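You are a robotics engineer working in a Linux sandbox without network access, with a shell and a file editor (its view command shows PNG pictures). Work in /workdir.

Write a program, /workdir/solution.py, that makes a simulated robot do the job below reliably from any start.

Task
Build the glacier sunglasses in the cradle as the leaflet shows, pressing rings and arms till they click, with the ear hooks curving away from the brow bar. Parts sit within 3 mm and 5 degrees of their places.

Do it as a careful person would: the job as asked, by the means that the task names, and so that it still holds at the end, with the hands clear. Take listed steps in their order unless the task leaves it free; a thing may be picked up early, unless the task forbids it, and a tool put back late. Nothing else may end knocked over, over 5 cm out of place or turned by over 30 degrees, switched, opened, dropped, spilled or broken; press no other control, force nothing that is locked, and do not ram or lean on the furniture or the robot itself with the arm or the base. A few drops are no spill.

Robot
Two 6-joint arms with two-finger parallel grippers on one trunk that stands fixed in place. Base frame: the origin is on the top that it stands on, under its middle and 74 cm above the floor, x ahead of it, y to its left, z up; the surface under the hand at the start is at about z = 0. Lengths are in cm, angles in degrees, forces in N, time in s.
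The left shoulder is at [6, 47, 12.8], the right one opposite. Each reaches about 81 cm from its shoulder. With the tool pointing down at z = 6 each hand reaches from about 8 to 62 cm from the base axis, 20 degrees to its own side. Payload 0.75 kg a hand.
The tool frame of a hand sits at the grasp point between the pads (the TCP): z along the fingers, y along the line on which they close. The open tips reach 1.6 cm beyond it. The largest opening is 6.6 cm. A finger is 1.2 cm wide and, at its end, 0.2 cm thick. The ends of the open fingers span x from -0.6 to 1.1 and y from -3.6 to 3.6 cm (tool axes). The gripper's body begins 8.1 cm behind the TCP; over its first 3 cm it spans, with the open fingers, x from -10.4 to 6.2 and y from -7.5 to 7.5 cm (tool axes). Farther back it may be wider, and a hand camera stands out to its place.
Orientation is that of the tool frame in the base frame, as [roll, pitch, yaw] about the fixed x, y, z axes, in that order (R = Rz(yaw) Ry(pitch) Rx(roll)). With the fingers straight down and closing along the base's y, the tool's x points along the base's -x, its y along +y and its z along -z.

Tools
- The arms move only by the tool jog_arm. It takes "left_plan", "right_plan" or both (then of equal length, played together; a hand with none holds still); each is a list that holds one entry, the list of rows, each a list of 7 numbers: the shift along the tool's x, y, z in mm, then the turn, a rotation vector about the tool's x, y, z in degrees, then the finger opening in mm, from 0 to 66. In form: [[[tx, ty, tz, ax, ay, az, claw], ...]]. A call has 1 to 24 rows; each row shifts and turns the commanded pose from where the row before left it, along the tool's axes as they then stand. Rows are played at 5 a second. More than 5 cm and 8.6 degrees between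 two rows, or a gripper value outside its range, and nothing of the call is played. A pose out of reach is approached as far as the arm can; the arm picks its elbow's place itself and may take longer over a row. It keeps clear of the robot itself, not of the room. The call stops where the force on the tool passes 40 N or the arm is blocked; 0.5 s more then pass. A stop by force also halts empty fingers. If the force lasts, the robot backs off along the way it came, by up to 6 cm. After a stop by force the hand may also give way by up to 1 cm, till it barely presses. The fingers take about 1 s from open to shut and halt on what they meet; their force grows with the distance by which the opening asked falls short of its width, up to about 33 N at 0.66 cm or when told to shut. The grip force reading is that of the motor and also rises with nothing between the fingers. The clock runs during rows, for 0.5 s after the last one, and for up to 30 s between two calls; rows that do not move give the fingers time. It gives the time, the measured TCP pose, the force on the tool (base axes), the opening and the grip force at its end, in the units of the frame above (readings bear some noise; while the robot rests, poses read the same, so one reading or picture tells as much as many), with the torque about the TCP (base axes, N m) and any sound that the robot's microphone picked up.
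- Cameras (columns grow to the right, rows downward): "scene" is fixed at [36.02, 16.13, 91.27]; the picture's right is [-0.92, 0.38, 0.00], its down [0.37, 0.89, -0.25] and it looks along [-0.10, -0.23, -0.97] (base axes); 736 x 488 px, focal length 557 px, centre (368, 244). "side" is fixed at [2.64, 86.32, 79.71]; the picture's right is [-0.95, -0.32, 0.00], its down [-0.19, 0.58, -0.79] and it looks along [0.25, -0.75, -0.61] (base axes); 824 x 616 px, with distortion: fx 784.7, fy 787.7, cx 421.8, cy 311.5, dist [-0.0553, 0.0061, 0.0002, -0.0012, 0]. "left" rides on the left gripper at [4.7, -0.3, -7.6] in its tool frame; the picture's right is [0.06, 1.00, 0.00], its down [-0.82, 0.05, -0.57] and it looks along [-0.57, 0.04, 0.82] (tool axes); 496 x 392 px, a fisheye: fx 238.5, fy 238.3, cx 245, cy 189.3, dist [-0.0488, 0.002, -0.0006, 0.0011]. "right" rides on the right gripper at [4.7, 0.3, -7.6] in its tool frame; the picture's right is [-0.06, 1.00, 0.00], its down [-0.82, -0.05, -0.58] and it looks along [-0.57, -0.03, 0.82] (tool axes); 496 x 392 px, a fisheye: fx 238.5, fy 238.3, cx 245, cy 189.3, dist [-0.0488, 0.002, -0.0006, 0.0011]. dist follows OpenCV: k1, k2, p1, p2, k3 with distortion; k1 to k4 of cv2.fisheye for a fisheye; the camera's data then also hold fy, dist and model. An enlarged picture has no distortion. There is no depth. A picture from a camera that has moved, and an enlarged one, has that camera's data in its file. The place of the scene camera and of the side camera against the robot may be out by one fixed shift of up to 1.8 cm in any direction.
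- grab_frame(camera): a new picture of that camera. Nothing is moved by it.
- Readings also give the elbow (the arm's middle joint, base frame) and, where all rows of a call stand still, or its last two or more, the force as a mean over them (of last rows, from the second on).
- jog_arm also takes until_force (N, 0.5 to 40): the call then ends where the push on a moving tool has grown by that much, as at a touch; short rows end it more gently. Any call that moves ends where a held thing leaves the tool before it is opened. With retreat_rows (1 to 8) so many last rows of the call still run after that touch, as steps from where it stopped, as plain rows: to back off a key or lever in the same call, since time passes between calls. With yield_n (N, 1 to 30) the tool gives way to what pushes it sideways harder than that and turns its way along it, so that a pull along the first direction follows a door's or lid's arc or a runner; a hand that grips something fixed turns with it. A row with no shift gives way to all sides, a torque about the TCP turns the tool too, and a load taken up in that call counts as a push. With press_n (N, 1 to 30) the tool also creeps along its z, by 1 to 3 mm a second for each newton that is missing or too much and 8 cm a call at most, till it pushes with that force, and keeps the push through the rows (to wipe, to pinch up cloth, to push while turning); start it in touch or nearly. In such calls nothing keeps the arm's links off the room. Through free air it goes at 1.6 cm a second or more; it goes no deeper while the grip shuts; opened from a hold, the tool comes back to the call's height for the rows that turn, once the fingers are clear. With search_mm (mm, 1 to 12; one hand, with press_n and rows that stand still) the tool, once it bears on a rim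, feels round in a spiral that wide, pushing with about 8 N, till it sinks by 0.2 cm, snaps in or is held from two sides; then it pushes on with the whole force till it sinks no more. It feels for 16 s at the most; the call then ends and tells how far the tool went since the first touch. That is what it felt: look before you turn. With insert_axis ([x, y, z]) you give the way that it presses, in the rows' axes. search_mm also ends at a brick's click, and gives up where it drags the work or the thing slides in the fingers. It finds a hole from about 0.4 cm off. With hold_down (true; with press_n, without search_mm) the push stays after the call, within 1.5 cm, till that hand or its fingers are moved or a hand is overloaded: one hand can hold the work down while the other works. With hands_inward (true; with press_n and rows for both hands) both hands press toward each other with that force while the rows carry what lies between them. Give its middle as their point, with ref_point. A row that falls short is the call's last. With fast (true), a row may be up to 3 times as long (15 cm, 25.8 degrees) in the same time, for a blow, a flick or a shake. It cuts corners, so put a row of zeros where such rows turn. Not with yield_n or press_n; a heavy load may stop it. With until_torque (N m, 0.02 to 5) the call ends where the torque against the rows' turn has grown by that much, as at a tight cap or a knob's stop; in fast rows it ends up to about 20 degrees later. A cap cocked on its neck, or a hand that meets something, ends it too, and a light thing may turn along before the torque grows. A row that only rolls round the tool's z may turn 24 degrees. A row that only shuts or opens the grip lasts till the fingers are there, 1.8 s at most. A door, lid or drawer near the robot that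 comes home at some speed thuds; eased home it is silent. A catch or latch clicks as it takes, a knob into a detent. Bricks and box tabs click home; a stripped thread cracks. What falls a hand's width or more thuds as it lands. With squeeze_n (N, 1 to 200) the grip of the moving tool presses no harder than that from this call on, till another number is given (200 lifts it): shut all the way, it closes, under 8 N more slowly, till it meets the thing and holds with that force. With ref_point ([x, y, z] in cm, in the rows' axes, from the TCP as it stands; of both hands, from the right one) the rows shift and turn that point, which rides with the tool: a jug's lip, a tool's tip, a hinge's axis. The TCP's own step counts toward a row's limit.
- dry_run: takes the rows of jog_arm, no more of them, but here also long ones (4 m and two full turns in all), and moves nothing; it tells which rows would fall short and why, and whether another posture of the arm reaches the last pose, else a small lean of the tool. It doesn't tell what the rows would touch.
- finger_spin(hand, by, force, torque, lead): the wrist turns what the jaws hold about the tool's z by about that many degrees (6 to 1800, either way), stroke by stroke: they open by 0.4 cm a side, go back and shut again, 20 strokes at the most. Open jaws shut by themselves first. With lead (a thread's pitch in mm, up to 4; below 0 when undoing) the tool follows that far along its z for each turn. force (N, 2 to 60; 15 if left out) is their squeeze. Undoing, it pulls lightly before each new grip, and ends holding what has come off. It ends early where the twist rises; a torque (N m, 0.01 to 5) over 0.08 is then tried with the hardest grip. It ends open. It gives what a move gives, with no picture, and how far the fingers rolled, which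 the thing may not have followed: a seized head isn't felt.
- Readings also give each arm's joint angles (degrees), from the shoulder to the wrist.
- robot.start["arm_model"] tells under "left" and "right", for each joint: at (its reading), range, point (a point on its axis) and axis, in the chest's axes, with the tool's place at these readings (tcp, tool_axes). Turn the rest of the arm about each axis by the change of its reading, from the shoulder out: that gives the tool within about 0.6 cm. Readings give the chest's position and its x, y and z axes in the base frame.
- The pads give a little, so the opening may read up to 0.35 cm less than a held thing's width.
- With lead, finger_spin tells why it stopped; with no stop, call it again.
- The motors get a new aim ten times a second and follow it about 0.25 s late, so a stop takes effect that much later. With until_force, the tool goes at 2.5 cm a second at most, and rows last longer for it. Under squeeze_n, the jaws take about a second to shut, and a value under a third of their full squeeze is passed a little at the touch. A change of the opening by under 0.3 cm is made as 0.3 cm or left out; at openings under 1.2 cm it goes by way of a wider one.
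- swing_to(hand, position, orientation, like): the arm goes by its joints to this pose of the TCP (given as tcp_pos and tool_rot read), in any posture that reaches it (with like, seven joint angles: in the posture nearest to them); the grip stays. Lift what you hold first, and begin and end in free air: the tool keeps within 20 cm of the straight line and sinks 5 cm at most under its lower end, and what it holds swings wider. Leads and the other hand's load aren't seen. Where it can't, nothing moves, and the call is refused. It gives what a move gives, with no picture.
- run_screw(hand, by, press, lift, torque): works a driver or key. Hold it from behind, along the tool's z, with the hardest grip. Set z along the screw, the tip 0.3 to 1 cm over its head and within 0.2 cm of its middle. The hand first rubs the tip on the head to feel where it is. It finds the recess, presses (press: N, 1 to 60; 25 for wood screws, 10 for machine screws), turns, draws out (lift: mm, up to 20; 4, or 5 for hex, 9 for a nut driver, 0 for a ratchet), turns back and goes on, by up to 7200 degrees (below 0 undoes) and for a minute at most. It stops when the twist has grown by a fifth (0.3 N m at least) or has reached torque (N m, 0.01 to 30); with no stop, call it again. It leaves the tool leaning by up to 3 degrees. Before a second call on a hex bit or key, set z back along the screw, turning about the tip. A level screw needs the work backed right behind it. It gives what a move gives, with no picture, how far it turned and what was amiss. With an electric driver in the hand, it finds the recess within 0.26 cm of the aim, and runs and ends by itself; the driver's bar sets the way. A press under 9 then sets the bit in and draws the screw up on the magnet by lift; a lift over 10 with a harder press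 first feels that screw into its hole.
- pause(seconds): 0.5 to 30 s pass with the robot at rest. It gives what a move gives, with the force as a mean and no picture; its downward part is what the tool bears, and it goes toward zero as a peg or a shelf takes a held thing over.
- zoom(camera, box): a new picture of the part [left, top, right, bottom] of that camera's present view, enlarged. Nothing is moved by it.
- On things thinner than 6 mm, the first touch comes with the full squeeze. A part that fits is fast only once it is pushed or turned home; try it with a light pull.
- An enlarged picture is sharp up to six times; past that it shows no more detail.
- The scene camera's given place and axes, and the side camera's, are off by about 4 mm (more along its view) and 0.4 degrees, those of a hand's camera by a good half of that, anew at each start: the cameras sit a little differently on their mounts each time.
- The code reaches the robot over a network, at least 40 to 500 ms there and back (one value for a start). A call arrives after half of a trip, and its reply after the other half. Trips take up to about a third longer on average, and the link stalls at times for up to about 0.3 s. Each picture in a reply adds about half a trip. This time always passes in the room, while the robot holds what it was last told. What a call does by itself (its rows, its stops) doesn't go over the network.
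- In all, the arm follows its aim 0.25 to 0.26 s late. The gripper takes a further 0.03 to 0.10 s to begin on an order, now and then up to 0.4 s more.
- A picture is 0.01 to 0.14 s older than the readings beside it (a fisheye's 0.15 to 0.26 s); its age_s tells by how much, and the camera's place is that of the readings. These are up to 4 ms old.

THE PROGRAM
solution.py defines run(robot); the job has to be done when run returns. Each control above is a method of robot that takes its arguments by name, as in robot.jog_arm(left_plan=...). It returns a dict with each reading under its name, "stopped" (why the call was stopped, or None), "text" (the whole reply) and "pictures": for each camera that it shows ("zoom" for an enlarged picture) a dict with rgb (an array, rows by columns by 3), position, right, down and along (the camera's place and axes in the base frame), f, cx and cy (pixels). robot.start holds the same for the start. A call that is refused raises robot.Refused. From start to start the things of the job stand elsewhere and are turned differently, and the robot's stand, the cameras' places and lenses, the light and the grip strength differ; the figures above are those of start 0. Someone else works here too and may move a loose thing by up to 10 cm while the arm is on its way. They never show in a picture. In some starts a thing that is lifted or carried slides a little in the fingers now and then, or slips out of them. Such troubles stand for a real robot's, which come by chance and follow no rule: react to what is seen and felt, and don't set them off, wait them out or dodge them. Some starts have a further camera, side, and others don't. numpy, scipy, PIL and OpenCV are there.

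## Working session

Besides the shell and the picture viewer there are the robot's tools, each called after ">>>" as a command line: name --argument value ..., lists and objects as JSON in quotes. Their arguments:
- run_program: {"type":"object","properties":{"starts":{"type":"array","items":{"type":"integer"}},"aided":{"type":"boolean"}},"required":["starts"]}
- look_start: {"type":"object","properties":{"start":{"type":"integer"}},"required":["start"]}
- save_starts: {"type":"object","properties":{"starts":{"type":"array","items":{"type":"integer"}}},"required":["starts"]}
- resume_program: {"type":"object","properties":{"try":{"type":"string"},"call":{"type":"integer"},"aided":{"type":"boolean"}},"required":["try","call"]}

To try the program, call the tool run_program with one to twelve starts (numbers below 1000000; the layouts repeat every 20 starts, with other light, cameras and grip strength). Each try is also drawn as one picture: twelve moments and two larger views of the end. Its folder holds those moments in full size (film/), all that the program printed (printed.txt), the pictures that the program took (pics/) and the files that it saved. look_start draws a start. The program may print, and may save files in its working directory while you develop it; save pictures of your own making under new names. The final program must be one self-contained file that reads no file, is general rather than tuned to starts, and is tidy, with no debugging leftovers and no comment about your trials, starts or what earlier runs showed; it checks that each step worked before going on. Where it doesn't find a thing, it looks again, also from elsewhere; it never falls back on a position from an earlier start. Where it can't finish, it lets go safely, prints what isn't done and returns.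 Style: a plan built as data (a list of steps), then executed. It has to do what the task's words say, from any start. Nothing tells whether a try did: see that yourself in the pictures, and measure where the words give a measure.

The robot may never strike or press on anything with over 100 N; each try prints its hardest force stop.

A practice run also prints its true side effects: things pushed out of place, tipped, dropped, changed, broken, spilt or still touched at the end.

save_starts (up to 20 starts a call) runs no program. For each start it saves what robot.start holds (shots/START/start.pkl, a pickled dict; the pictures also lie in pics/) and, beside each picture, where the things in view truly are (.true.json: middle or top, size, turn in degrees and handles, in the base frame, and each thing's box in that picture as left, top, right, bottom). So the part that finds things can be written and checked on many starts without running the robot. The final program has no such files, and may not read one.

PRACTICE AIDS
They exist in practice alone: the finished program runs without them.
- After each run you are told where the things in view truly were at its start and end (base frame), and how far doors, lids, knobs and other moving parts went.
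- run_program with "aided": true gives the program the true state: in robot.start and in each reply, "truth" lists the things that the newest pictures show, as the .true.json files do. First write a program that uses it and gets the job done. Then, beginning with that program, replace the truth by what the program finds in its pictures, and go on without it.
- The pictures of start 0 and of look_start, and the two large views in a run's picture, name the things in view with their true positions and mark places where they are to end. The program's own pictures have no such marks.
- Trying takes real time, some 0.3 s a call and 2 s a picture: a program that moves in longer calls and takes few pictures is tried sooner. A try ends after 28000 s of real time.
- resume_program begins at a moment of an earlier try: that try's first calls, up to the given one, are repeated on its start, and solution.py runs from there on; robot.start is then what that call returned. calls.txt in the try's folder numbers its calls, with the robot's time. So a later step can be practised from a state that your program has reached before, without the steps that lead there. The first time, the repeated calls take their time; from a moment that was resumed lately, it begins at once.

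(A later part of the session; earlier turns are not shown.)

```bash
cd /workdir && cat exp1.py exp2.py tail_dev.py
```

```text
def aided_scene(robot):
    sc=Scene(robot); tr=robot.start['truth']; c=[t for t in tr if t['name']=='frame cradle'][0]['centre']; o=np.array([c[0],c[1],0])
    for h in sc.hands: h.mount=pose(-o); h.doubt[:6,:6]*=0.01; h.absorb(robot.start)
    for t in tr:
        k={'glacier frame':'frame','dark lens':'lens','lens ring':'ring','temple arm':'arm','side shield':'shield','ear hook':'hook'}.get(t['name'])
        if k:
            R=turn(Z,t['yaw']+90); b=Body(k,SHAPES[k],pose(np.array(t['centre'])-o-R@SHAPES[k].middle,R)); b.loosen((.08,.08,.06),1.2); sc.parts.append(b)
    return sc
def calibrate(sc,hand):
    told=hand.camera.local
    for w in (WIDEST,1.6):
        set_opening(hand,w); hand.play([hand.aim])
        for focus,r in ((apply(hand.tool.T,(0,0,0)),5),):
            sh=hand.shot(focus,r)
        B=[Body(f.name,f.shape,f.local,hand.tool) for f in hand.fingers]
        hand.camera.loosen(*((.25,.25) if w==WIDEST else (.03,.03)))
        F=fit([sh],B,[hand.camera],spacing=5); say('cal',hand.side,tw(inv(told)@hand.camera.local),[F.share(b) for b in B])
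    set_opening(hand,WIDEST)
HOME={'left':pose((-6,24,20),tool_axes(-35,10)),'right':pose((-6,-24,20),tool_axes(35,10))}
def peek(sc,hand,part,r=None): return sc.look((hand,None,0),(hand,part.middle,r or np.linalg.norm(part.shape.half)+1))
def pick(sc,hand,part,g,lift,squeeze=15):
    set_opening(hand,g.opening)
    travel(sc,hand,backed(part.T@g.pose)); part.loosen(.05,1); peek(sc,hand,part); say('part',part.name,tw(part.T))
    glide(hand,backed(part.T@g.pose,1.4),.15,.2); peek(sc,hand,part); say('part',part.name,tw(part.T))
    ok=glide(hand,part.T@g.pose,.07,.06); say('at grasp',ok,tw(inv(part.T@g.pose)@hand.tool.T))
    set_opening(hand,0,squeeze_n=squeeze); say('width',hand.width,sc.robot.last[hand.side+'_grip_force'],tw(inv(part.T@g.pose)@hand.tool.T))
    part.put(part.T,hand.tool); hand.held,hand.held_width=part,hand.width
    part.loosen(.1,2.5,pose(apply(hand.tool.T,(0,0,1.2))),afresh=True)
    glide(hand,shifted(hand.tool.T,lift*Z),.3,.3); peek(sc,hand,part); say('in hand',hand.width,tw(inv(g.pose)@inv(part.local)))
def show(sc,hand,part,name):
    """hold the part up for the other camera"""
    o=sc.other(hand); s=1 if hand.side=='left' else -1; back=hand.tool.T
    travel(sc,o,pose((-8,-s*8,18),tool_axes(s*80,45)))
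    for yaw,tilt in ((-s*80,50),(-s*30,45)):
        travel(sc,hand,pose((-7,s*3,23),tool_axes(yaw,tilt)))
        sc.look((hand,None,0),(o,None,0)); part.loosen(.1,1)
        sc.look((hand,part.middle,3),(o,apply(part.T,(0,0,.5)),1),(o,part.middle,np.linalg.norm(part.shape.half)+1))
        say('shown',tw(part.local))
    travel(sc,o,HOME[o.side])
def run(robot):
    robot=Recorder(robot); sc=aided_scene(robot); L,Rr=sc.hands
    try:
        for h in sc.hands:
            h.doubt[12:,12:]*=4; sc.study([(h,Shot(robot.start['pictures'][h.side],h.camera))])
        for h in sc.hands:
            travel(sc,h,HOME[h.side]); calibrate(sc,h); sc.look((h,None,0))
        frame=[p for p in sc.parts if p.name=='frame'][0]
        def seat(part,P,rise,mouth,drop):
            cost,hand,g,P=Planner(sc,part).best(part.T,3,[P@pose(R=turn(Z,a)) for a in SAME[part.name]],3); say('plan',part.name,cost,hand.side,tw(g.pose))
            pick(sc,hand,part,g,3)
            aim=lambda h:shifted(P,h*Z)@inv(part.local)
            travel(sc,hand,aim(mouth+2.5)); part.loosen(.05,1); peek(sc,hand,part)
            pt=part.local[:3,3]
            glide(hand,aim(mouth+.6),.08,.15,pt); peek(sc,hand,part); say('hover',tw(inv(P)@part.T))
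            ok=glide(hand,aim(drop),.04,.08,pt,12); peek(sc,hand,part); say('low',ok,tw(inv(P)@part.T),hand.force)
            set_opening(hand,g.width+.7); hand.held=None; part.put(P); part.loosen(.1,2,afresh=True)
            glide(hand,backed(hand.tool.T,2.5),.3,.3); peek(sc,hand,part); say('placed',tw(inv(P)@part.T),hand.sounds)
            return hand
        seat(frame,pose((0,0,MAT_TOP)),3,.6,.05); dump_state(sc,f'state_{robot.n}.pkl')
        lenses=sorted([p for p in sc.parts if p.name=='lens'],key=lambda p:p.T[1,3])
        for p,s in zip(lenses,(-1,1)): seat(p,frame.T@pose((0,s*RIM_Y,LIP_TOP)),3,.6,.6)
        travel(sc,L,HOME['left']); dump_state(sc,f'state_{robot.n}.pkl')
        rings=sorted([p for p in sc.parts if p.name=='ring'],key=lambda p:-p.T[1,3])
        for p,s in zip(rings,(1,-1)): seat(p,frame.T@pose((0,s*RIM_Y,.4)),3,.4,.2)
        dump_state(sc,f'state_{robot.n}.pkl')
    except Exception: say(traceback.format_exc())
exec(open('/workdir/exp1.py').read().split('def pick(')[0])
def pick(sc,hand,part,g,lift,squeeze=15):
    set_opening(hand,g.wide); T=lambda:part.T@g.pose
    travel(sc,hand,backed(T())); part.loosen(.05,1); peek(sc,hand,part); back=-T()[:3,2]
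    set_opening(hand,g.opening); settle(hand,backed(T(),1.5),.15,.4,back=back); peek(sc,hand,part); say('part',part.name,tw(part.T))
    ok=settle(hand,backed(T(),.25),.08,.15,back=back); ex=sink(hand,-lack(hand,T(),back=back)[1],way=-back); say('at grasp',ok,'%.2f'%ex,tw(inv(T())@hand.tool.T))
    set_opening(hand,0,squeeze_n=squeeze); say('width',hand.width,sc.robot.last[hand.side+'_grip_force'],tw(inv(T())@hand.tool.T))
    part.put(part.T,hand.tool); hand.held,hand.held_width=part,hand.width; sc.jolt()
    part.loosen(.1,2.5,pose(apply(hand.tool.T,(0,0,1.2))),afresh=True)
    draw(hand,lift); peek(sc,hand,part); say('in hand',hand.width,tw(inv(g.pose)@inv(part.local)))
def both(sc,hand,focus,r):
    o=hand.partner; return sc.look((hand,None,0),(o,None,0),(hand,focus,r),(o,focus,r))
def state(hand,tag):
    r=hand.robot.jogged; u=hand.chain.inverse(hand.aim,hand.q); rad=unit(np.r_[(hand.chain.forward(hand.q)[:3,3]-hand.chain.points[1])[:2],0]); B=np.array([rad,np.cross(Z,rad),Z])
    say('   ',tag,hand.robot.n,'tool',tw(hand.tool.T)[:18],'lag',np.degrees(u-hand.q),'F',(B@r[hand.side+'_ft_force']).round(0),'w',hand.width,hand.heard,r.get('stopped') or '')
def push(hand,most,step=.3,until=True):
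    hand.heard=[]; z0=hand.tool.T[2,3]; a=0
    while a-(z0-hand.tool.T[2,3])<most and a<(6 if 'fake' not in os.getcwd() else .2):
        st=hand.play(line(hand.aim,shifted(hand.aim,-step*Z),.08)); a+=step; state(hand,'push %.1f'%a)
        if st or (until and 'snap' in hand.heard): break
    return 0 if st else a-(z0-hand.tool.T[2,3])
def seat(sc,part,P,lift,mouth,r,squeeze=15,press=0,depth=None):
    P=P.copy(); cost,hand,g,Q=Planner(sc,part).best(part.T,lift,[P@pose(R=turn(Z,a)) for a in SAME[part.name]],mouth+2); say('PLAN',part.name,cost,hand.side,tw(g.pose)); o=hand.partner
    frame=[p for p in sc.parts if p.name=='frame'][0]; par=None if part is frame else frame; rel=Q if par is None else inv(frame.T)@Q
    goal=lambda:rel if par is None else frame.T@rel
    travel(sc,o,HOME[o.side]); pick(sc,hand,part,g,lift,squeeze)
    aim=lambda h:shifted(goal(),h*Z)@inv(part.local); focus=lambda:apply(goal(),(0,0,mouth+.3))
    travel(sc,hand,aim(mouth+2.5)); part.loosen(.05,1); peek(sc,hand,part)
    V=vantage(sc,o,focus(),unit(focus()-hand.camera.T[:3,3])); say('vantage',tw(V)); set_opening(o,WIDEST); travel(sc,o,V)
    settle(hand,aim(mouth+1.5),.2,.4,part.local[:3,3]); part.loosen(.05,1); both(sc,hand,focus()+Z,r+1); say('high',tw(inv(goal())@part.T))
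    if part.name in('arm','hook','shield'): o.shot(apply(part.T,(0,0,.5)),.8); hand.shot(apply(part.T,(0,0,.5)),.8)
    for k in range(3):
        ok=settle(hand,aim(mouth+.35),.04,.15,part.local[:3,3]); both(sc,hand,focus(),r); e=untwist(inv(goal())@part.T); say('hover',ok,tw(twist(e)),true_of(sc.robot,part))
        if np.hypot(*e[:2])<.05: break
    if part.name=='shield':
        sink(hand,2.6,step=.6); both(sc,hand,part.middle,r); say('threaded',tw(inv(goal())@part.T)); state(hand,'thr'); travel(sc,o,HOME[o.side])
        for k in range(3): ex=sink(hand,2.2,.6,step=.8); peek(sc,hand,part); say('slid %.2f'%ex,tw(inv(goal())@part.T),tw(frame.T)); state(hand,'slid')
        ex=sink(hand,3 if 'fake' not in os.getcwd() else 1,.5); peek(sc,hand,part)
    else:
        ex=sink(hand,part.T[2,3]-goal()[2,3]+('fake' not in os.getcwd()) if depth is None else depth); state(hand,'touch'); part.loosen(.05,1); sc.jolt(); both(sc,hand,focus(),r)
    say('low %.2f'%ex,tw(inv(goal())@part.T),true_of(sc.robot,part))
    if press: ex+=push(hand,press); part.loosen(.1,1); both(sc,hand,focus(),r); say('pressed',tw(inv(goal())@part.T),true_of(sc.robot,part))
    shift(hand,max(0,ex-.1)*Z,.15); state(hand,'eased'); set_opening(hand,g.width+(.4 if g.width>3 else 3)); hand.held=None
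    T=part.T; T[2,3]=goal()[2,3] if part.name in('lens','frame') else T[2,3]; part.put(T,par); part.loosen(.1,2,afresh=True); sc.jolt()
    draw(hand,2.5,-hand.tool.T[:3,2],1.)
    both(sc,hand,focus() if part.name!='shield' else part.middle,r+.5); say('PLACED',tw(inv(goal())@part.T),true_of(sc.robot,part),hand.heard)
    return hand
def press_ring(sc,hand,part):
    T=lambda:pose(part.T[:3,3]+(0,0,.5+FINGERTIP),tool_axes(yaw))
    yaw=min(range(0,360,20),key=lambda a:hand.chain.strain(hand.joints(pose(part.T[:3,3]+(0,0,3),tool_axes(a))))+gap(pose(R=tool_axes(a)),hand.tool.T)[1]/100)
    set_opening(hand,4.5); settle(hand,backed(T(),1.5),.2,.4); peek(sc,hand,part); settle(hand,backed(T(),.3),.07,.2); state(hand,'over'); ex=push(hand,2.6); shift(hand,ex*Z,.3); draw(hand,2,Z,1.); sc.jolt(); part.loosen(.1,2)
    both(sc,hand,part.middle,3.3); say('RING',tw(part.local),true_of(sc.robot,part))
def run(robot):
    robot=Recorder(robot)
    if 'arm_model' in robot.start and robot.start['t']<1: sc=aided_scene(robot); fresh=True
    else:
        sc=load_state(STATE,robot); fresh=False
        for h,o in zip(sc.hands,sc.hands[::-1]):
            h.partner=o; h.heard=[]
            if not hasattr(h,'first_shot'): h.first_shot=Shot(pickle.load(open(os.path.dirname(STATE)+'/replies.pkl','rb'))['pictures'][h.side],h.camera)
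    try:
        P=lambda n,key:sorted([p for p in sc.parts if p.name==n],key=lambda p:key*p.T[1,3])
        frame=P('frame',1)[0]; save=lambda:dump_state(sc,f'state_{robot.n}.pkl')
        if fresh:
            for h in sc.hands:
                h.doubt[12:,12:]*=4; sc.study([(h,h.first_shot)])
            for h in sc.hands:
                travel(sc,h,HOME[h.side]); calibrate(sc,h); sc.look((h,None,0))
            seat(sc,frame,pose((0,0,MAT_TOP)),1.5,.6,7); save()
            for p,s in zip(P('lens',1),(-1,1)): seat(sc,p,frame.T@pose((0,s*RIM_Y,LIP_TOP)),1,.7,3.3); save()
            for p,s in zip(P('ring',-1),(1,-1)): h=seat(sc,p,frame.T@pose((0,s*RIM_Y,.4)),1,.25,3.3); save(); press_ring(sc,h,p); save()
        for p,s in zip(P('arm',1),(-1,1)):
            if p.parent is None: seat(sc,p,frame.T@pose((SOCKET_X,s*SOCKET_Y,.2)),3.3,1.0,1.5,33,2.8); save()
        arms=P('arm',1)
        for p,a in zip(P('shield',-1),arms[::-1]):
            if p.parent is None: seat(sc,p,a.T@pose((0,0,1.0)),2,ARM_LENGTH-1.0,2.5); save()
        for p,a in zip(P('hook',-1),arms[::-1]):
            if p.parent is None: seat(sc,p,frame.T@pose(apply(a.local,(0,0,ARM_LENGTH-1.2))),1.5,1.2,2); save()
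        for h in sc.hands: travel(sc,h,HOME[h.side])
    except Exception: say(traceback.format_exc())
STATE='/workdir/runs/011_start10/state_433.pkl'
# ---- development harness (never part of the final program) ----
import pickle,os,io,time,traceback
np.set_printoptions(precision=2,suppress=True,linewidth=160)
class Recorder:
    def __init__(s,robot): s.r=robot; s.start=robot.start; s.Refused=robot.Refused; s.n=0; s.t=robot.start.get('t',0); s.f=open('replies.pkl','wb'); pickle.dump(robot.start,s.f)
    def __getattr__(s,name):
        def call(**kw):
            r=getattr(s.r,name)(**kw); s.n+=1; s.t=r.get('t',s.t); s.last=r; s.truth=r.get('truth',s.__dict__.get('truth'))
            if name=='jog_arm': s.jogged=r
            slim=dict(r,pictures={k:{a:b for a,b in p.items() if a!='rgb'} for k,p in r.get('pictures',{}).items()})
            pickle.dump((name,kw,slim),s.f); s.f.flush(); return r
        return call
class Saver(pickle.Pickler):
    def persistent_id(s,o):
        if isinstance(o,Shape): return ('shape',[k for k,v in SHAPES.items() if v is o][0])
        if type(o).__name__ in('Recorder','Replay'): return ('robot',)
        if isinstance(o,type) and globals().get(o.__name__) is o and o.__name__ in MINE: return ('class',o.__name__)
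        if callable(o) and getattr(o,'__globals__',None) is globals(): return ('class',o.__name__)
MINE=('Body','Hand','Scene','Chain','Grasp','Step','Job','Seat','Shot')
def dump_state(o,path):
    with open(path,'wb') as f: Saver(f).dump(o)
def load_state(path,robot):
    u=type('U',(pickle.Unpickler,),dict(persistent_load=lambda s,i:SHAPES[i[1]] if i[0]=='shape' else robot if i[0]=='robot' else globals()[i[1]]))
    return u(open(path,'rb')).load()
def overlay(shot,F=None,k=1,bodies=None):
    im=np.ascontiguousarray(shot.rgb[:,:,::-1]).astype(np.uint8)
    im=cv2.resize(im,None,fx=k,fy=k,interpolation=cv2.INTER_CUBIC) if k!=1 else im
    pt=lambda a:(int(((a[0]+.5)*k-.5)*16),int(((a[1]+.5)*k-.5)*16))
    if F:
        for s,b,sm,uv,miss,floor in F.detail:
            if s is shot:
                for a,m,fl in zip(uv,miss,floor):
                    cv2.circle(im,pt(a),20,(0,255,0) if abs(m)<2.5*fl else (255,0,255) if abs(m)<500 else (0,0,255),-1,cv2.LINE_AA,4)
    for b in bodies or []:
        V=inv(shot.camera.T)@b.T; e=b.shape.outline(inv(V)[:3,3])
        for i,j,_ in e:
            Q=apply(V,np.linspace(b.shape.corners[i],b.shape.corners[j],8))
            if (Q[:,2]>.3).all(): cv2.polylines(im,[np.clip([pt(a) for a in shot.project(Q)],-1e6,1e6).astype(np.int32)],False,(255,255,0),1,cv2.LINE_AA,4)
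    return im
def tw(T):
    d=untwist(T); return '[%.2f %.2f %.2f | %.1f %.1f %.1f]'%(*d[:3],*np.degrees(d[3:]))
LOG=[None]
def say(*a):
    if LOG[0] is None: LOG[0]=open('dev.txt','w')
    print(*a,file=LOG[0],flush=True)
_study=Scene.study
def study(self,shots):
    before=[h.tool.T for h,_ in shots]; t=time.process_time(); F=_study(self,shots); n=self.robot.n
    os.makedirs('fits',exist_ok=True)
    for k,(h,s) in enumerate(shots): cv2.imwrite(f'fits/{n:04d}_{k}.jpg',overlay(s,F),[1,88])
    seen={id(h):(h,b) for (h,_),b in zip(shots,before)}
    say(f'  look@{n} t={self.robot.t:.0f} {time.process_time()-t:.1f}s',*[h.side[0]+tw(inv(b)@h.tool.T) for h,b in seen.values()],' '.join(f'{b.name[:2]}{F.found.get(b,0)}/{k}' for b,k in F.sought.items() if k>9))
    return F
Scene.study=study

NAMES={'glacier frame':'frame','dark lens':'lens','lens ring':'ring','temple arm':'arm','side shield':'shield','ear hook':'hook'}
def true_of(robot,part):
    tr=robot.__dict__.get('truth') or []; c=[t for t in tr if t['name']=='frame cradle']
    if c: robot.origin=np.array([*c[0]['centre'][:2],0]); robot.yaw=c[0]['yaw']+90
    o=robot.__dict__.get('origin'); L=[t for t in tr if NAMES.get(t['name'])==part.name]
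    if o is None or not L: return ''
    R=turn(Z,-robot.yaw); t=min(L,key=lambda t:np.linalg.norm(R@(t['centre']-o)-part.middle))
    return f"TRUE {R@(t['centre']-o)} yaw {t['yaw']+90-robot.yaw} tilt {t.get('tilt')} size {t['size']} MINE {part.middle}"
```

```bash
cd /workdir && cat an12.py dev.py build.py fake.py fv.py mont.py
```

```text
from dev import *
import fake,json
exec(open('tail_dev.py').read().replace("Scene.study=study",""))
exec(open('exp1.py').read().split('def pick(')[0])
realfit=fit; out=[]
for st in range(20):
    r=fake.setup(globals(),st); fit=realfit; sc=aided_scene(r)
    for h in sc.hands:
        h.doubt[12:,12:]*=9; F=sc.study([(h,h.first_shot)]); s=h.first_shot
        if not F.found: print(st,h.side,'no fit'); continue
        H,W=s.rgb.shape[:2]; uv=np.stack(np.meshgrid(np.arange(W),np.arange(H)),-1).reshape(-1,2).astype(float); B=sc.bodies()
        d,n,m=s.cast(B,uv); m=m.reshape(H,W); n=n.reshape(H,W); ok=s.shows(uv,8).reshape(H,W); e={}
        good=np.isin(n,[k for k,b in enumerate(B) if b not in sc.parts or F.sees(b,.6,5)])
        for k,name in enumerate(MATERIALS):
            mask=cv2.erode(((m==k)&ok&good).astype(np.uint8),np.ones((3,3)) if name in('yellow','red','brown','grey','glass','steel') else np.ones((9,9)))>0
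            if mask.sum()>8: e[name]=s.rgb[mask][::max(1,mask.sum()//400)]
        out.append((st,h.side,e,h.base,F.share(sc.board)))
pickle.dump(out,open('cols.pkl','wb'))
import glob,os,pickle
exec(''.join(open(f).read()+'\n' for f in sorted(glob.glob('/workdir/src/[a-z]_*.py'))))
from mont import mont
def load(run):
    L=pickle.load(open(f'runs/{run}/log.pkl','rb'))
    return L,[e for e in L if 'png' in e]
def img(e): return cv2.imdecode(e['png'],1)
def pic(e): return dict(e['pic'],rgb=img(e)[:,:,::-1])
def campose(p): return pose(p['position'],nearest_rotation(np.array([p['right'],p['down'],p['along']]).T))
def eul(r): return Rotation.from_euler('xyz',r,degrees=True).as_matrix()
def rd(r,h): return pose(r[h+'_tcp_pos'],eul(r[h+'_tool_rot']))
def overlay(shot,F=None,k=1,bodies=None):
    im=np.ascontiguousarray(shot.rgb[:,:,::-1]).astype(np.uint8)
    im=cv2.resize(im,None,fx=k,fy=k,interpolation=cv2.INTER_CUBIC) if k!=1 else im
    pt=lambda a:(int(((a[0]+.5)*k-.5)*16),int(((a[1]+.5)*k-.5)*16))
    if F:
        for s,b,sm,uv,miss,floor in F.detail:
            if s is shot:
                uv=shot.pixels(apply(b.T,sm['P']))
                for a,m,fl,n in zip(uv,miss,floor,sm['normal']):
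                    cv2.circle(im,pt(a),20,(0,255,0) if abs(m)<2.5*fl else (255,0,255) if abs(m)<500 else (0,0,255),-1,cv2.LINE_AA,4)
    for b in bodies or []:
        V=inv(shot.camera.T)@b.T; e=b.shape.outline(inv(V)[:3,3])
        for i,j,_ in e:
            Q=apply(V,np.linspace(b.shape.corners[i],b.shape.corners[j],8))
            if (Q[:,2]>.3).all(): cv2.polylines(im,[np.clip([pt(a) for a in shot.project(Q)],-1e6,1e6).astype(np.int32)],False,(255,255,0),1,cv2.LINE_AA,4)
    return im
np.set_printoptions(precision=3,suppress=True,linewidth=160)
def replies(run):
    f=open(f'/workdir/runs/{run}/replies.pkl','rb'); out=[]
    try:
        while True: out.append(pickle.load(f))
    except EOFError: return out
"""build.py [exp.py ...]  -> solution.py = src + dev tail"""
import sys,glob
parts=[open(f).read().rstrip('\n') for f in sorted(glob.glob('/workdir/src/[a-z]_*.py'))]
parts+=[open(f).read() for f in sys.argv[1:]]
open('/workdir/solution.py','w').write('\n\n\n'.join(parts).rstrip('\n')+'\n')
"""kinematics-only stand-in for the robot; vision is stubbed"""
import sys,os,pickle,json,numpy as np,time
def setup(G,st):
    class Fake:
        Refused=Exception
        def __init__(s):
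            s.start=pickle.load(open(f'/workdir/shots/{st}/start.pkl','rb')); s.t=0
            tr=[]
            for c in ('left','right','scene','side'):
                f=f'/workdir/shots/{st}/pics/000_{c}.true.json'
                if os.path.exists(f): tr+=[t for t in json.load(open(f))['things'] if not any(t['name']==u['name'] and t['centre']==u['centre'] for u in tr)]
            s.start['truth']=tr; s.T={h:G['read_pose'](s.start,h) for h in('left','right')}; s.w={h:6.6 for h in s.T}
            s.cam={h:G['inv'](s.T[h])@G['camera_pose'](s.start['pictures'][h]) for h in s.T}; s.pics=0; s.ch={h:G['Chain'](s.start,h) for h in s.T}; s.q={h:np.radians(s.start[h+'_joint angles'])[G['JOINTS']] for h in s.T}
        def reply(s):
            r=dict(stopped=None,text='heard: snap',t=s.t,pictures={})
            for h,T in s.T.items():
                r.update({h+'_tcp_pos':T[:3,3].tolist(),h+'_tool_rot':G['Rotation'].from_matrix(T[:3,:3]).as_euler('xyz',degrees=True).tolist(),h+'_grip_width':s.w[h],h+'_ft_force':[0,0,0],h+'_grip_force':0,h+'_joint angles':np.insert(np.degrees(s.q[h]),2,0)})
            return r
        def jog_arm(s,**kw):
            for h in s.T:
                for row in kw.get(h+'_plan',[[]])[0]:
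                    assert np.linalg.norm(row[:3])<=50 and np.linalg.norm(row[3:6])<=8.6,row
                    s.T[h]=s.T[h]@G['twist'](np.r_[np.array(row[:3])/10,np.radians(row[3:6])]); s.w[h]=row[6]/10; s.t+=.2; q=s.ch[h].inverse(s.T[h],s.q[h]); s.q[h]=s.q[h] if q is None else q
            s.t+=.7; return s.reply()
        def pause(s,seconds): s.t+=seconds; return s.reply()
        def pic(s,h):
            C=s.T[h]@s.cam[h]; s.pics+=1; return dict(s.start['pictures'][h],position=C[:3,3],right=C[:3,0],down=C[:3,1],along=C[:3,2])
        def grab_frame(s,camera): return dict(s.reply(),pictures={camera:s.pic(camera)})
        def zoom(s,camera,box): return dict(pictures={'zoom':s.pic(camera)})
    def fit(shots,bodies,free,**kw): return G['Fit']({b:100 for b in bodies if b.matched},{b:100 for b in bodies if b.matched},[])
    G['fit']=fit
    return Fake()
if __name__=='__main__':
    G={'__name__':'sol'}; import types; m=types.ModuleType('sol'); sys.modules['sol']=m; G=m.__dict__
    exec(compile(open('/workdir/solution.py').read(),'/workdir/solution.py','exec'),G)
    os.makedirs('/tmp/fake',exist_ok=True); os.chdir('/tmp/fake'); r=setup(G,int(sys.argv[1])); t=time.time(); G['run'](r); print('sim t',r.t,'pics',r.pics,'cpu',time.time()-t)
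import sys,glob
from mont import mont
run=sys.argv[1]; cols=int(sys.argv[2]); w=int(sys.argv[3]); fs=[]
for a in sys.argv[4:]:
    n,_,k=a.partition('_'); fs+=sorted(glob.glob(f'runs/{run}/fits/{int(n):04d}_{k or "*"}.jpg'))
mont(fs,'pics/m1.png',cols,w)
import sys,cv2,numpy as np
def mont(files,out,cols=3,w=660,label=True):
    ims=[]
    for f in files:
        im=cv2.imread(f) if isinstance(f,str) else f
        h=int(w*im.shape[0]/im.shape[1]); im=cv2.resize(im,(w,h),interpolation=cv2.INTER_AREA if w<im.shape[1] else cv2.INTER_CUBIC)
        if label and isinstance(f,str): cv2.putText(im,f.split('/')[-1],(5,16),0,0.5,(0,255,255),1)
        ims.append(im)
    H=max(i.shape[0] for i in ims)
    ims=[np.vstack([i,np.zeros((H-i.shape[0],w,3),np.uint8)]) for i in ims]
    while len(ims)%cols: ims.append(np.zeros_like(ims[0]))
    cv2.imwrite(out,np.vstack([np.hstack(ims[i:i+cols]) for i in range(0,len(ims),cols)]))
if __name__=='__main__':
    mont(sys.argv[4:],sys.argv[1],int(sys.argv[2]),int(sys.argv[3]))
```

View /workdir/start0/pics/000_scene.png

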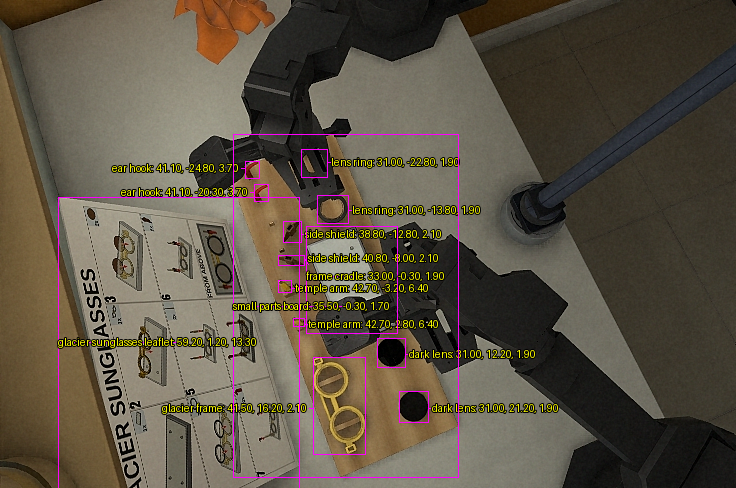

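```bash
cd /workdir && python mont.py pics/m1.png 4 480 shots/3/pics/000_left.png shots/3/pics/000_right.png shots/13/pics/000_left.png shots/13/pics/000_right.png shots/4/pics/000_left.png shots/4/pics/000_right.png shots/18/pics/000_left.png shots/18/pics/000_right.png shots/7/pics/000_left.png shots/7/pics/000_right.png shots/6/pics/000_left.png shots/6/pics/000_right.png; grep -n "" runs/013_start10/calls.txt | sed -n '610,625p'; ls runs/013_start10; cat runs/013_start10/dev.txt | cut -c1-220 | tail -60
```

```text
610:610 1174.9 s jog_arm
611:611 1176.5 s jog_arm
612:612 1178.2 s jog_arm
613:613 1179.7 s jog_arm
614:614 1180.8 s pause
615:615 1180.9 s grab_frame
616:616 1181.2 s grab_frame
617:617 1181.4 s zoom
618:618 1181.6 s zoom
619:619 1185.2 s jog_arm
620:620 1188.0 s jog_arm
621:621 1189.5 s jog_arm
622:622 1190.5 s jog_arm
623:623 1193.4 s jog_arm
624:624 1194.7 s pause
625:625 1194.8 s grab_frame
calls.txt
dev.txt
film
film.png
fits
pics
printed.txt
replies.pkl
solution.py
state_100.pkl
state_185.pkl
state_316.pkl
state_441.pkl
threaded [0.17 0.09 8.28 | -1.3 0.1 0.2]
    thr 272 tool [-0.03 7.27 13.34  lag [-0.08 -1.79  0.85  0.19 -0.84  0.  ] F [24. -1.  4.] w 0.0 ['snap'] 
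  look@283 t=1382 1.0s r[0.02 0.04 0.05 | 0.1 0.1 -0.0] bo184/269 fr11/20 sh6/59 ri43/66 ar24/27
slid -0.11 [0.28 0.42 5.74 | -1.5 0.9 -1.6] [0.08 0.06 2.76 | -0.5 1.8 -1.1]
    slid 283 tool [-0.10 7.14 10.83  lag [-0.08 -1.54  0.39  0.22 -0.62 -0.11] F [24.  0.  2.] w 0.0 ['snap'] 
  look@289 t=1393 1.0s r[0.03 -0.02 0.01 | 0.1 -0.1 -0.1] bo197/264 fr18/28 sh5/53 ri62/90 ar21/22
slid 0.73 [0.18 0.40 4.10 | -3.1 2.5 0.7] [0.04 0.09 2.83 | -1.2 2.1 -1.6]
    slid 289 tool [-0.03 7.17 9.16 | lag [-0.03 -1.02  0.71  0.13 -0.77 -0.  ] F [15.  0.  2.] w 0.0 ['snap'] 
  look@296 t=1406 1.1s r[0.06 0.01 -0.02 | 0.0 -0.2 -0.0] bo197/252 fr11/38 sh4/50 ri78/115
slid 0.71 [0.06 0.45 2.03 | -4.6 3.0 1.6] [-0.05 0.13 2.90 | -1.7 2.3 -2.5]
    slid 296 tool [0.03 7.12 7.09 |  lag [-0.02 -0.28  0.52  0.23 -0.61 -0.06] F [ 7. -0.  4.] w 0.0 ['snap'] 
  look@304 t=1416 1.1s r[0.00 -0.02 -0.01 | -0.0 -0.0 -0.0] bo180/233 fr20/34 sh10/46 ri83/107
low 0.67 [0.06 0.40 1.56 | -4.8 2.0 2.0] TRUE [  4.9 -10.    2.1] yaw -85.0 tilt 0 size [0.9, 4.5, 3.0] MINE [1.26 6.76 6.92]
    eased 305 tool [0.03 7.16 6.55 |  lag [-0.09  0.08  0.03  0.34  0.    0.07] F [-10.   0.   3.] w 0.0 ['snap'] 
  look@316 t=1430 2.6s r[0.00 0.00 0.00 | 0.0 0.0 0.0] l[0.00 0.00 0.00 | 0.0 0.0 0.0] bo0/392 fr0/26 le0/20 sh0/120 ri0/96 ar0/128
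PLACED [0.09 0.50 1.58 | -4.5 1.9 2.0] TRUE [ 11.7 -16.7   2.1] yaw 78.0 tilt 0 size [0.9, 4.5, 3.0] MINE [1.22 6.67 6.95] ['snap']
PLAN shield 1.0310842341003899 right [0.36 -0.00 3.03 | -174.7 0.0 43.5]
  look@325 t=1448 0.2s r[0.18 0.05 -0.10 | 0.7 0.0 0.4] bo96/102 ho35/36 sh77/78 ho16/16
  look@331 t=1460 0.2s r[0.03 -0.02 0.01 | 0.1 0.1 0.0] bo50/61 ho19/20 sh86/87 ho23/25
part shield [11.85 -16.64 0.68 | 0.7 -0.8 77.6]
at grasp True -0.01 [-0.02 -0.01 0.01 | -0.3 0.3 -0.0]
width 0.89 14.5 [-0.08 0.00 0.03 | -0.3 0.2 0.1]
  look@342 t=1476 0.2s r[0.10 0.03 -0.07 | 0.2 -0.0 0.1] bo49/51 sh80/83 ho23/23
in hand 0.86 [-0.03 0.01 0.06 | 0.1 0.6 0.1]
  look@347 t=1484 0.9s r[0.37 -0.18 -0.04 | -0.1 -0.2 0.1] bo119/170 fr0/21 sh0/11 ho13/13 sh76/85 ri0/16 ar1/11 ri0/13 ar0/41
vantage [8.51 6.48 27.89 | 125.0 72.1 -58.3]
  look@355 t=1496 1.6s r[0.10 -0.03 0.03 | 0.1 -0.3 0.1] l[0.03 0.23 -0.00 | 0.5 0.3 0.3] bo188/261 fr0/27 sh0/11 ho14/14 sh133/149 ho14/14 ri0/24 ar0/11 ri0/19 ar0/68
high [1.00 0.21 11.92 | 0.4 0.6 0.5]
  look@369 t=1529 1.7s r[0.01 -0.01 0.02 | 0.0 -0.1 0.1] l[-0.00 0.05 -0.02 | 0.1 0.1 0.0] bo172/229 fr0/22 sh1/12 ho14/14 sh134/168 ho13/13 ri0/26 ar0/10 ri0/22 ar0/65
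hover False [0.67 0.14 10.80 | -0.0 0.1 -0.0] TRUE [ 0.3 -6.7 16.5] yaw 174.0 tilt 4 size [0.9, 4.5, 3.0] MINE [ 0.25 -6.91 16.53]
  look@374 t=1533 1.6s r[-0.01 -0.01 0.02 | -0.0 0.0 -0.0] l[0.01 0.02 -0.01 | -0.1 0.0 0.0] bo171/230 fr0/32 sh2/12 ho14/14 sh130/167 ho12/12 ri0/29 ar0/10 ri1/26 ar1/55
hover True [0.55 0.03 10.85 | 0.8 -0.2 0.1] TRUE [ 0.3 -6.8 16.4] yaw 174.0 tilt 4 size [0.9, 4.5, 3.0] MINE [ 0.24 -6.93 16.46]
  look@386 t=1567 1.7s r[0.02 -0.03 -0.00 | -0.0 -0.0 -0.0] l[0.01 0.02 -0.01 | 0.0 -0.0 -0.0] bo167/219 fr0/28 sh1/11 ho14/14 sh122/157 ho15/15 ri0/27 ar0/10 ri0/21 ar0/63
hover False [0.61 0.01 11.11 | -0.3 0.2 0.2] TRUE [ 0.3 -6.8 16.7] yaw 174.0 tilt 3 size [0.9, 4.5, 3.0] MINE [ 0.2  -6.94 16.72]
  look@395 t=1580 1.8s r[0.01 -0.00 0.07 | -0.0 -0.1 -0.0] l[-0.02 0.01 -0.00 | 0.0 0.0 -0.0] bo157/216 fr0/29 sh1/12 ho12/12 sh122/153 ho16/16 ri0/31 ar1/13 ri0/28 ar5/45
threaded [0.60 0.05 8.75 | -0.9 4.8 1.9]
    thr 395 tool [-0.02 -7.00 16.13 lag [-0.08  0.02  0.36 -0.23 -0.53  0.43] F [5. 1. 4.] w 0.89 ['snap'] 
  look@403 t=1598 1.2s r[0.09 -0.00 -0.10 | -0.2 -0.3 -0.1] bo154/241 fr1/47 sh2/17 sh64/79 ri1/32 ar5/15 ri0/48 ar17/40
slid 0.22 [0.33 0.10 6.26 | -1.9 6.1 4.4] [-0.16 0.09 2.76 | -0.6 5.8 -8.7]
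    slid 403 tool [-0.15 -7.07 13.70 lag [-0.06  0.31 -0.05 -0.17 -0.26  0.22] F [1. 1. 5.] w 0.89 ['snap'] 
  look@409 t=1608 1.4s r[-0.00 0.04 -0.05 | 0.1 -0.1 0.0] bo159/233 fr0/68 sh0/15 ho11/11 sh54/66 ho11/11 ri1/37 ar4/12 ri0/58 ar17/57
slid 0.18 [0.12 0.01 4.07 | -2.2 5.9 4.5] [-0.15 0.12 2.74 | -0.7 5.6 -8.8]
    slid 409 tool [-0.18 -6.98 11.50 lag [-0.07  0.45 -0.02 -0.24 -0.26  0.23] F [ 2. -0.  4.] w 0.89 ['snap'] 
  look@415 t=1620 1.4s r[0.00 0.00 0.00 | 0.0 0.0 0.0] bo0/230 fr0/85 sh0/17 sh0/78 ri0/39 ar0/12 ri0/75 ar0/58
slid 0.12 [-0.17 -0.12 1.84 | -2.1 5.8 4.8] [-0.15 0.12 2.74 | -0.7 5.6 -8.8]
    slid 415 tool [-0.10 -6.92 9.26  lag [-0.    0.42  0.19 -0.32 -0.31  0.59] F [1. 1. 3.] w 0.89 ['snap'] 
  look@430 t=1640 1.5s r[0.00 0.00 0.00 | 0.0 0.0 0.0] bo0/193 fr0/92 sh0/12 sh0/54 ri0/32 ri0/115 ar0/94
low 0.02 [-0.48 -0.21 -1.13 | -2.2 5.7 4.6] TRUE [ 0.3 -6.8  4.4] yaw 174.0 tilt 1 size [0.9, 4.5, 3.0] MINE [ 0.1  -6.88  4.48]
    eased 431 tool [-0.11 -6.91 6.21  lag [-0.03  0.37  0.11 -0.28 -0.36  0.33] F [ 0. -0.  2.] w 0.89 ['snap'] 
  look@441 t=1651 2.8s r[0.00 0.00 0.00 | 0.0 0.0 0.0] l[0.00 0.00 0.00 | 0.0 0.0 0.0] bo0/365 fr0/88 sh0/19 sh0/76 ri0/43 ar0/16 ri0/101 ar0/86
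PLACED [-0.51 -0.14 -1.26 | -2.0 5.8 4.6] TRUE [ 0.3 -6.8  4.1] yaw 174.0 tilt 0 size [0.9, 4.5, 3.0] MINE [ 0.1  -6.95  4.36] ['snap']
Traceback (most recent call last):
  File "solution.py", line 1302, in run
    if p.parent is None: seat(sc,p,frame.T@pose(apply(a.local,(0,0,ARM_LENGTH-1.2))),1.5,1.2,2); save()
                         ~~~~^^^^^^^^^^^^^^^^^^^^^^^^^^^^^^^^^^^^^^^^^^^^^^^^^^^^^^^^^^^^^^^^^^
  File "solution.py", line 1247, in seat
    P=P.copy(); cost,hand,g,Q=Planner(sc,part).best(part.T,lift,[P@pose(R=turn(Z,a)) for a in SAME[part.name]],mouth+2); say('PLAN',part.name,cost,hand.side,tw(g.pose)); o=hand.partner
                                                                                                                                                   ^^^^^^^^^
AttributeError: 'NoneType' object has no attribute 'side'
```

View /workdir/pics/m1.png

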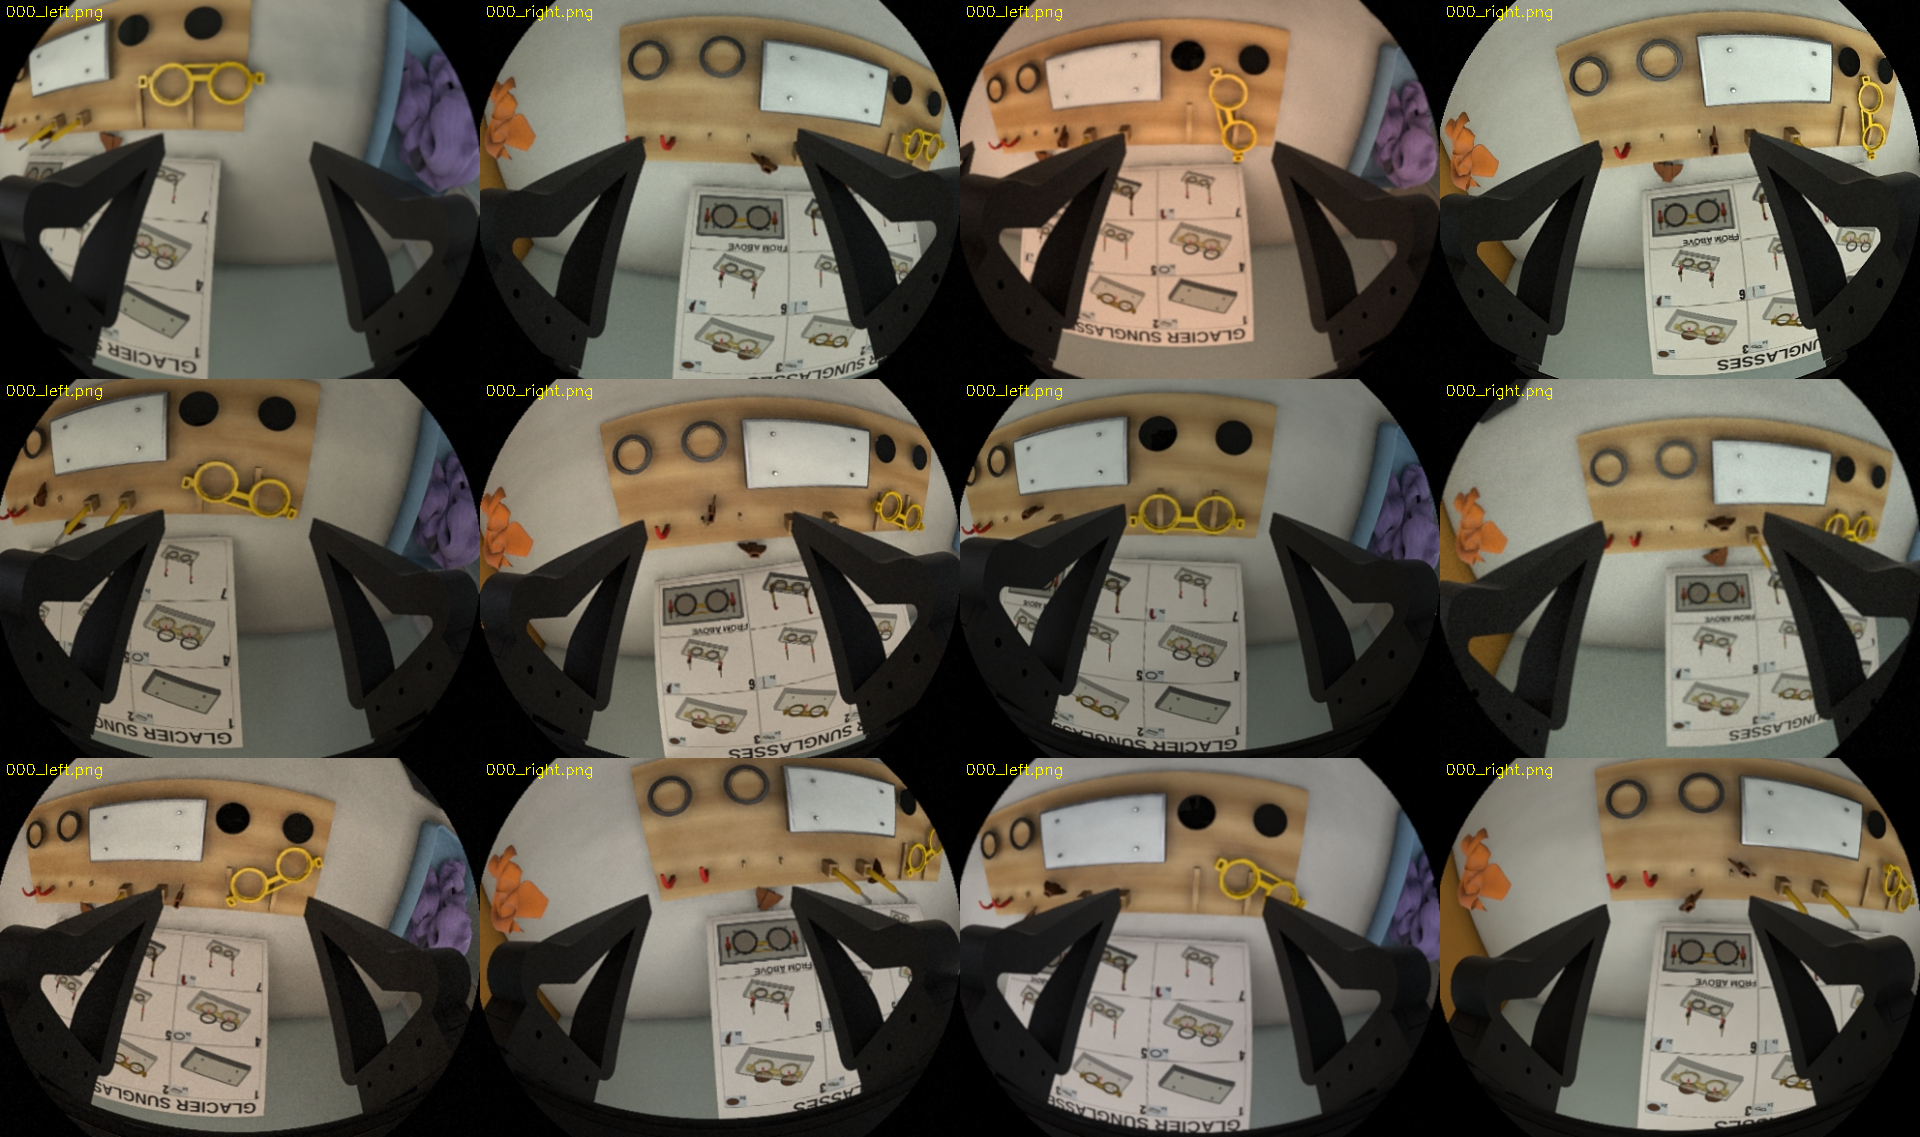

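```bash
cd /workdir && ls runs/013_start10/fits | tr '\n' ' ' | cut -c1-1500; python fv.py 013_start10 4 480 331 342 355 369
```

```text
0009_0.jpg 0009_1.jpg 0015_0.jpg 0015_1.jpg 0038_0.jpg 0038_1.jpg 0042_0.jpg 0042_1.jpg 0052_0.jpg 0052_1.jpg 0052_2.jpg 0052_3.jpg 0061_0.jpg 0061_1.jpg 0061_2.jpg 0061_3.jpg 0069_0.jpg 0069_1.jpg 0069_2.jpg 0069_3.jpg 0079_0.jpg 0079_1.jpg 0079_2.jpg 0079_3.jpg 0088_0.jpg 0088_1.jpg 0088_2.jpg 0088_3.jpg 0100_0.jpg 0100_1.jpg 0100_2.jpg 0100_3.jpg 0108_0.jpg 0108_1.jpg 0113_0.jpg 0113_1.jpg 0131_0.jpg 0131_1.jpg 0135_0.jpg 0135_1.jpg 0144_0.jpg 0144_1.jpg 0144_2.jpg 0144_3.jpg 0157_0.jpg 0157_1.jpg 0157_2.jpg 0157_3.jpg 0167_0.jpg 0167_1.jpg 0167_2.jpg 0167_3.jpg 0174_0.jpg 0174_1.jpg 0174_2.jpg 0174_3.jpg 0185_0.jpg 0185_1.jpg 0185_2.jpg 0185_3.jpg 0193_0.jpg 0193_1.jpg 0199_0.jpg 0199_1.jpg 0209_0.jpg 0209_1.jpg 0214_0.jpg 0214_1.jpg 0225_0.jpg 0225_1.jpg 0225_2.jpg 0225_3.jpg 0239_0.jpg 0239_1.jpg 0239_2.jpg 0239_3.jpg 0250_0.jpg 0250_1.jpg 0250_2.jpg 0250_3.jpg 0262_0.jpg 0262_1.jpg 0262_2.jpg 0262_3.jpg 0272_0.jpg 0272_1.jpg 0272_2.jpg 0272_3.jpg 0283_0.jpg 0283_1.jpg 0289_0.jpg 0289_1.jpg 0296_0.jpg 0296_1.jpg 0304_0.jpg 0304_1.jpg 0316_0.jpg 0316_1.jpg 0316_2.jpg 0316_3.jpg 0325_0.jpg 0325_1.jpg 0331_0.jpg 0331_1.jpg 0342_0.jpg 0342_1.jpg 0347_0.jpg 0347_1.jpg 0355_0.jpg 0355_1.jpg 0355_2.jpg 0355_3.jpg 0369_0.jpg 0369_1.jpg 0369_2.jpg 0369_3.jpg 0374_0.jpg 0374_1.jpg 0374_2.jpg 0374_3.jpg 0386_0.jpg 0386_1.jpg 0386_2.jpg 0386_3.jpg 0395_0.jpg 0395_1.jpg 0395_2.jpg 0395_3.jpg 0403_0.jpg 0403_1.jpg 0409_0.jpg 0409_1.jpg 0415_0.jpg 0415_1.jpg 0430_0.jpg 0430_1.jpg 0441
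```

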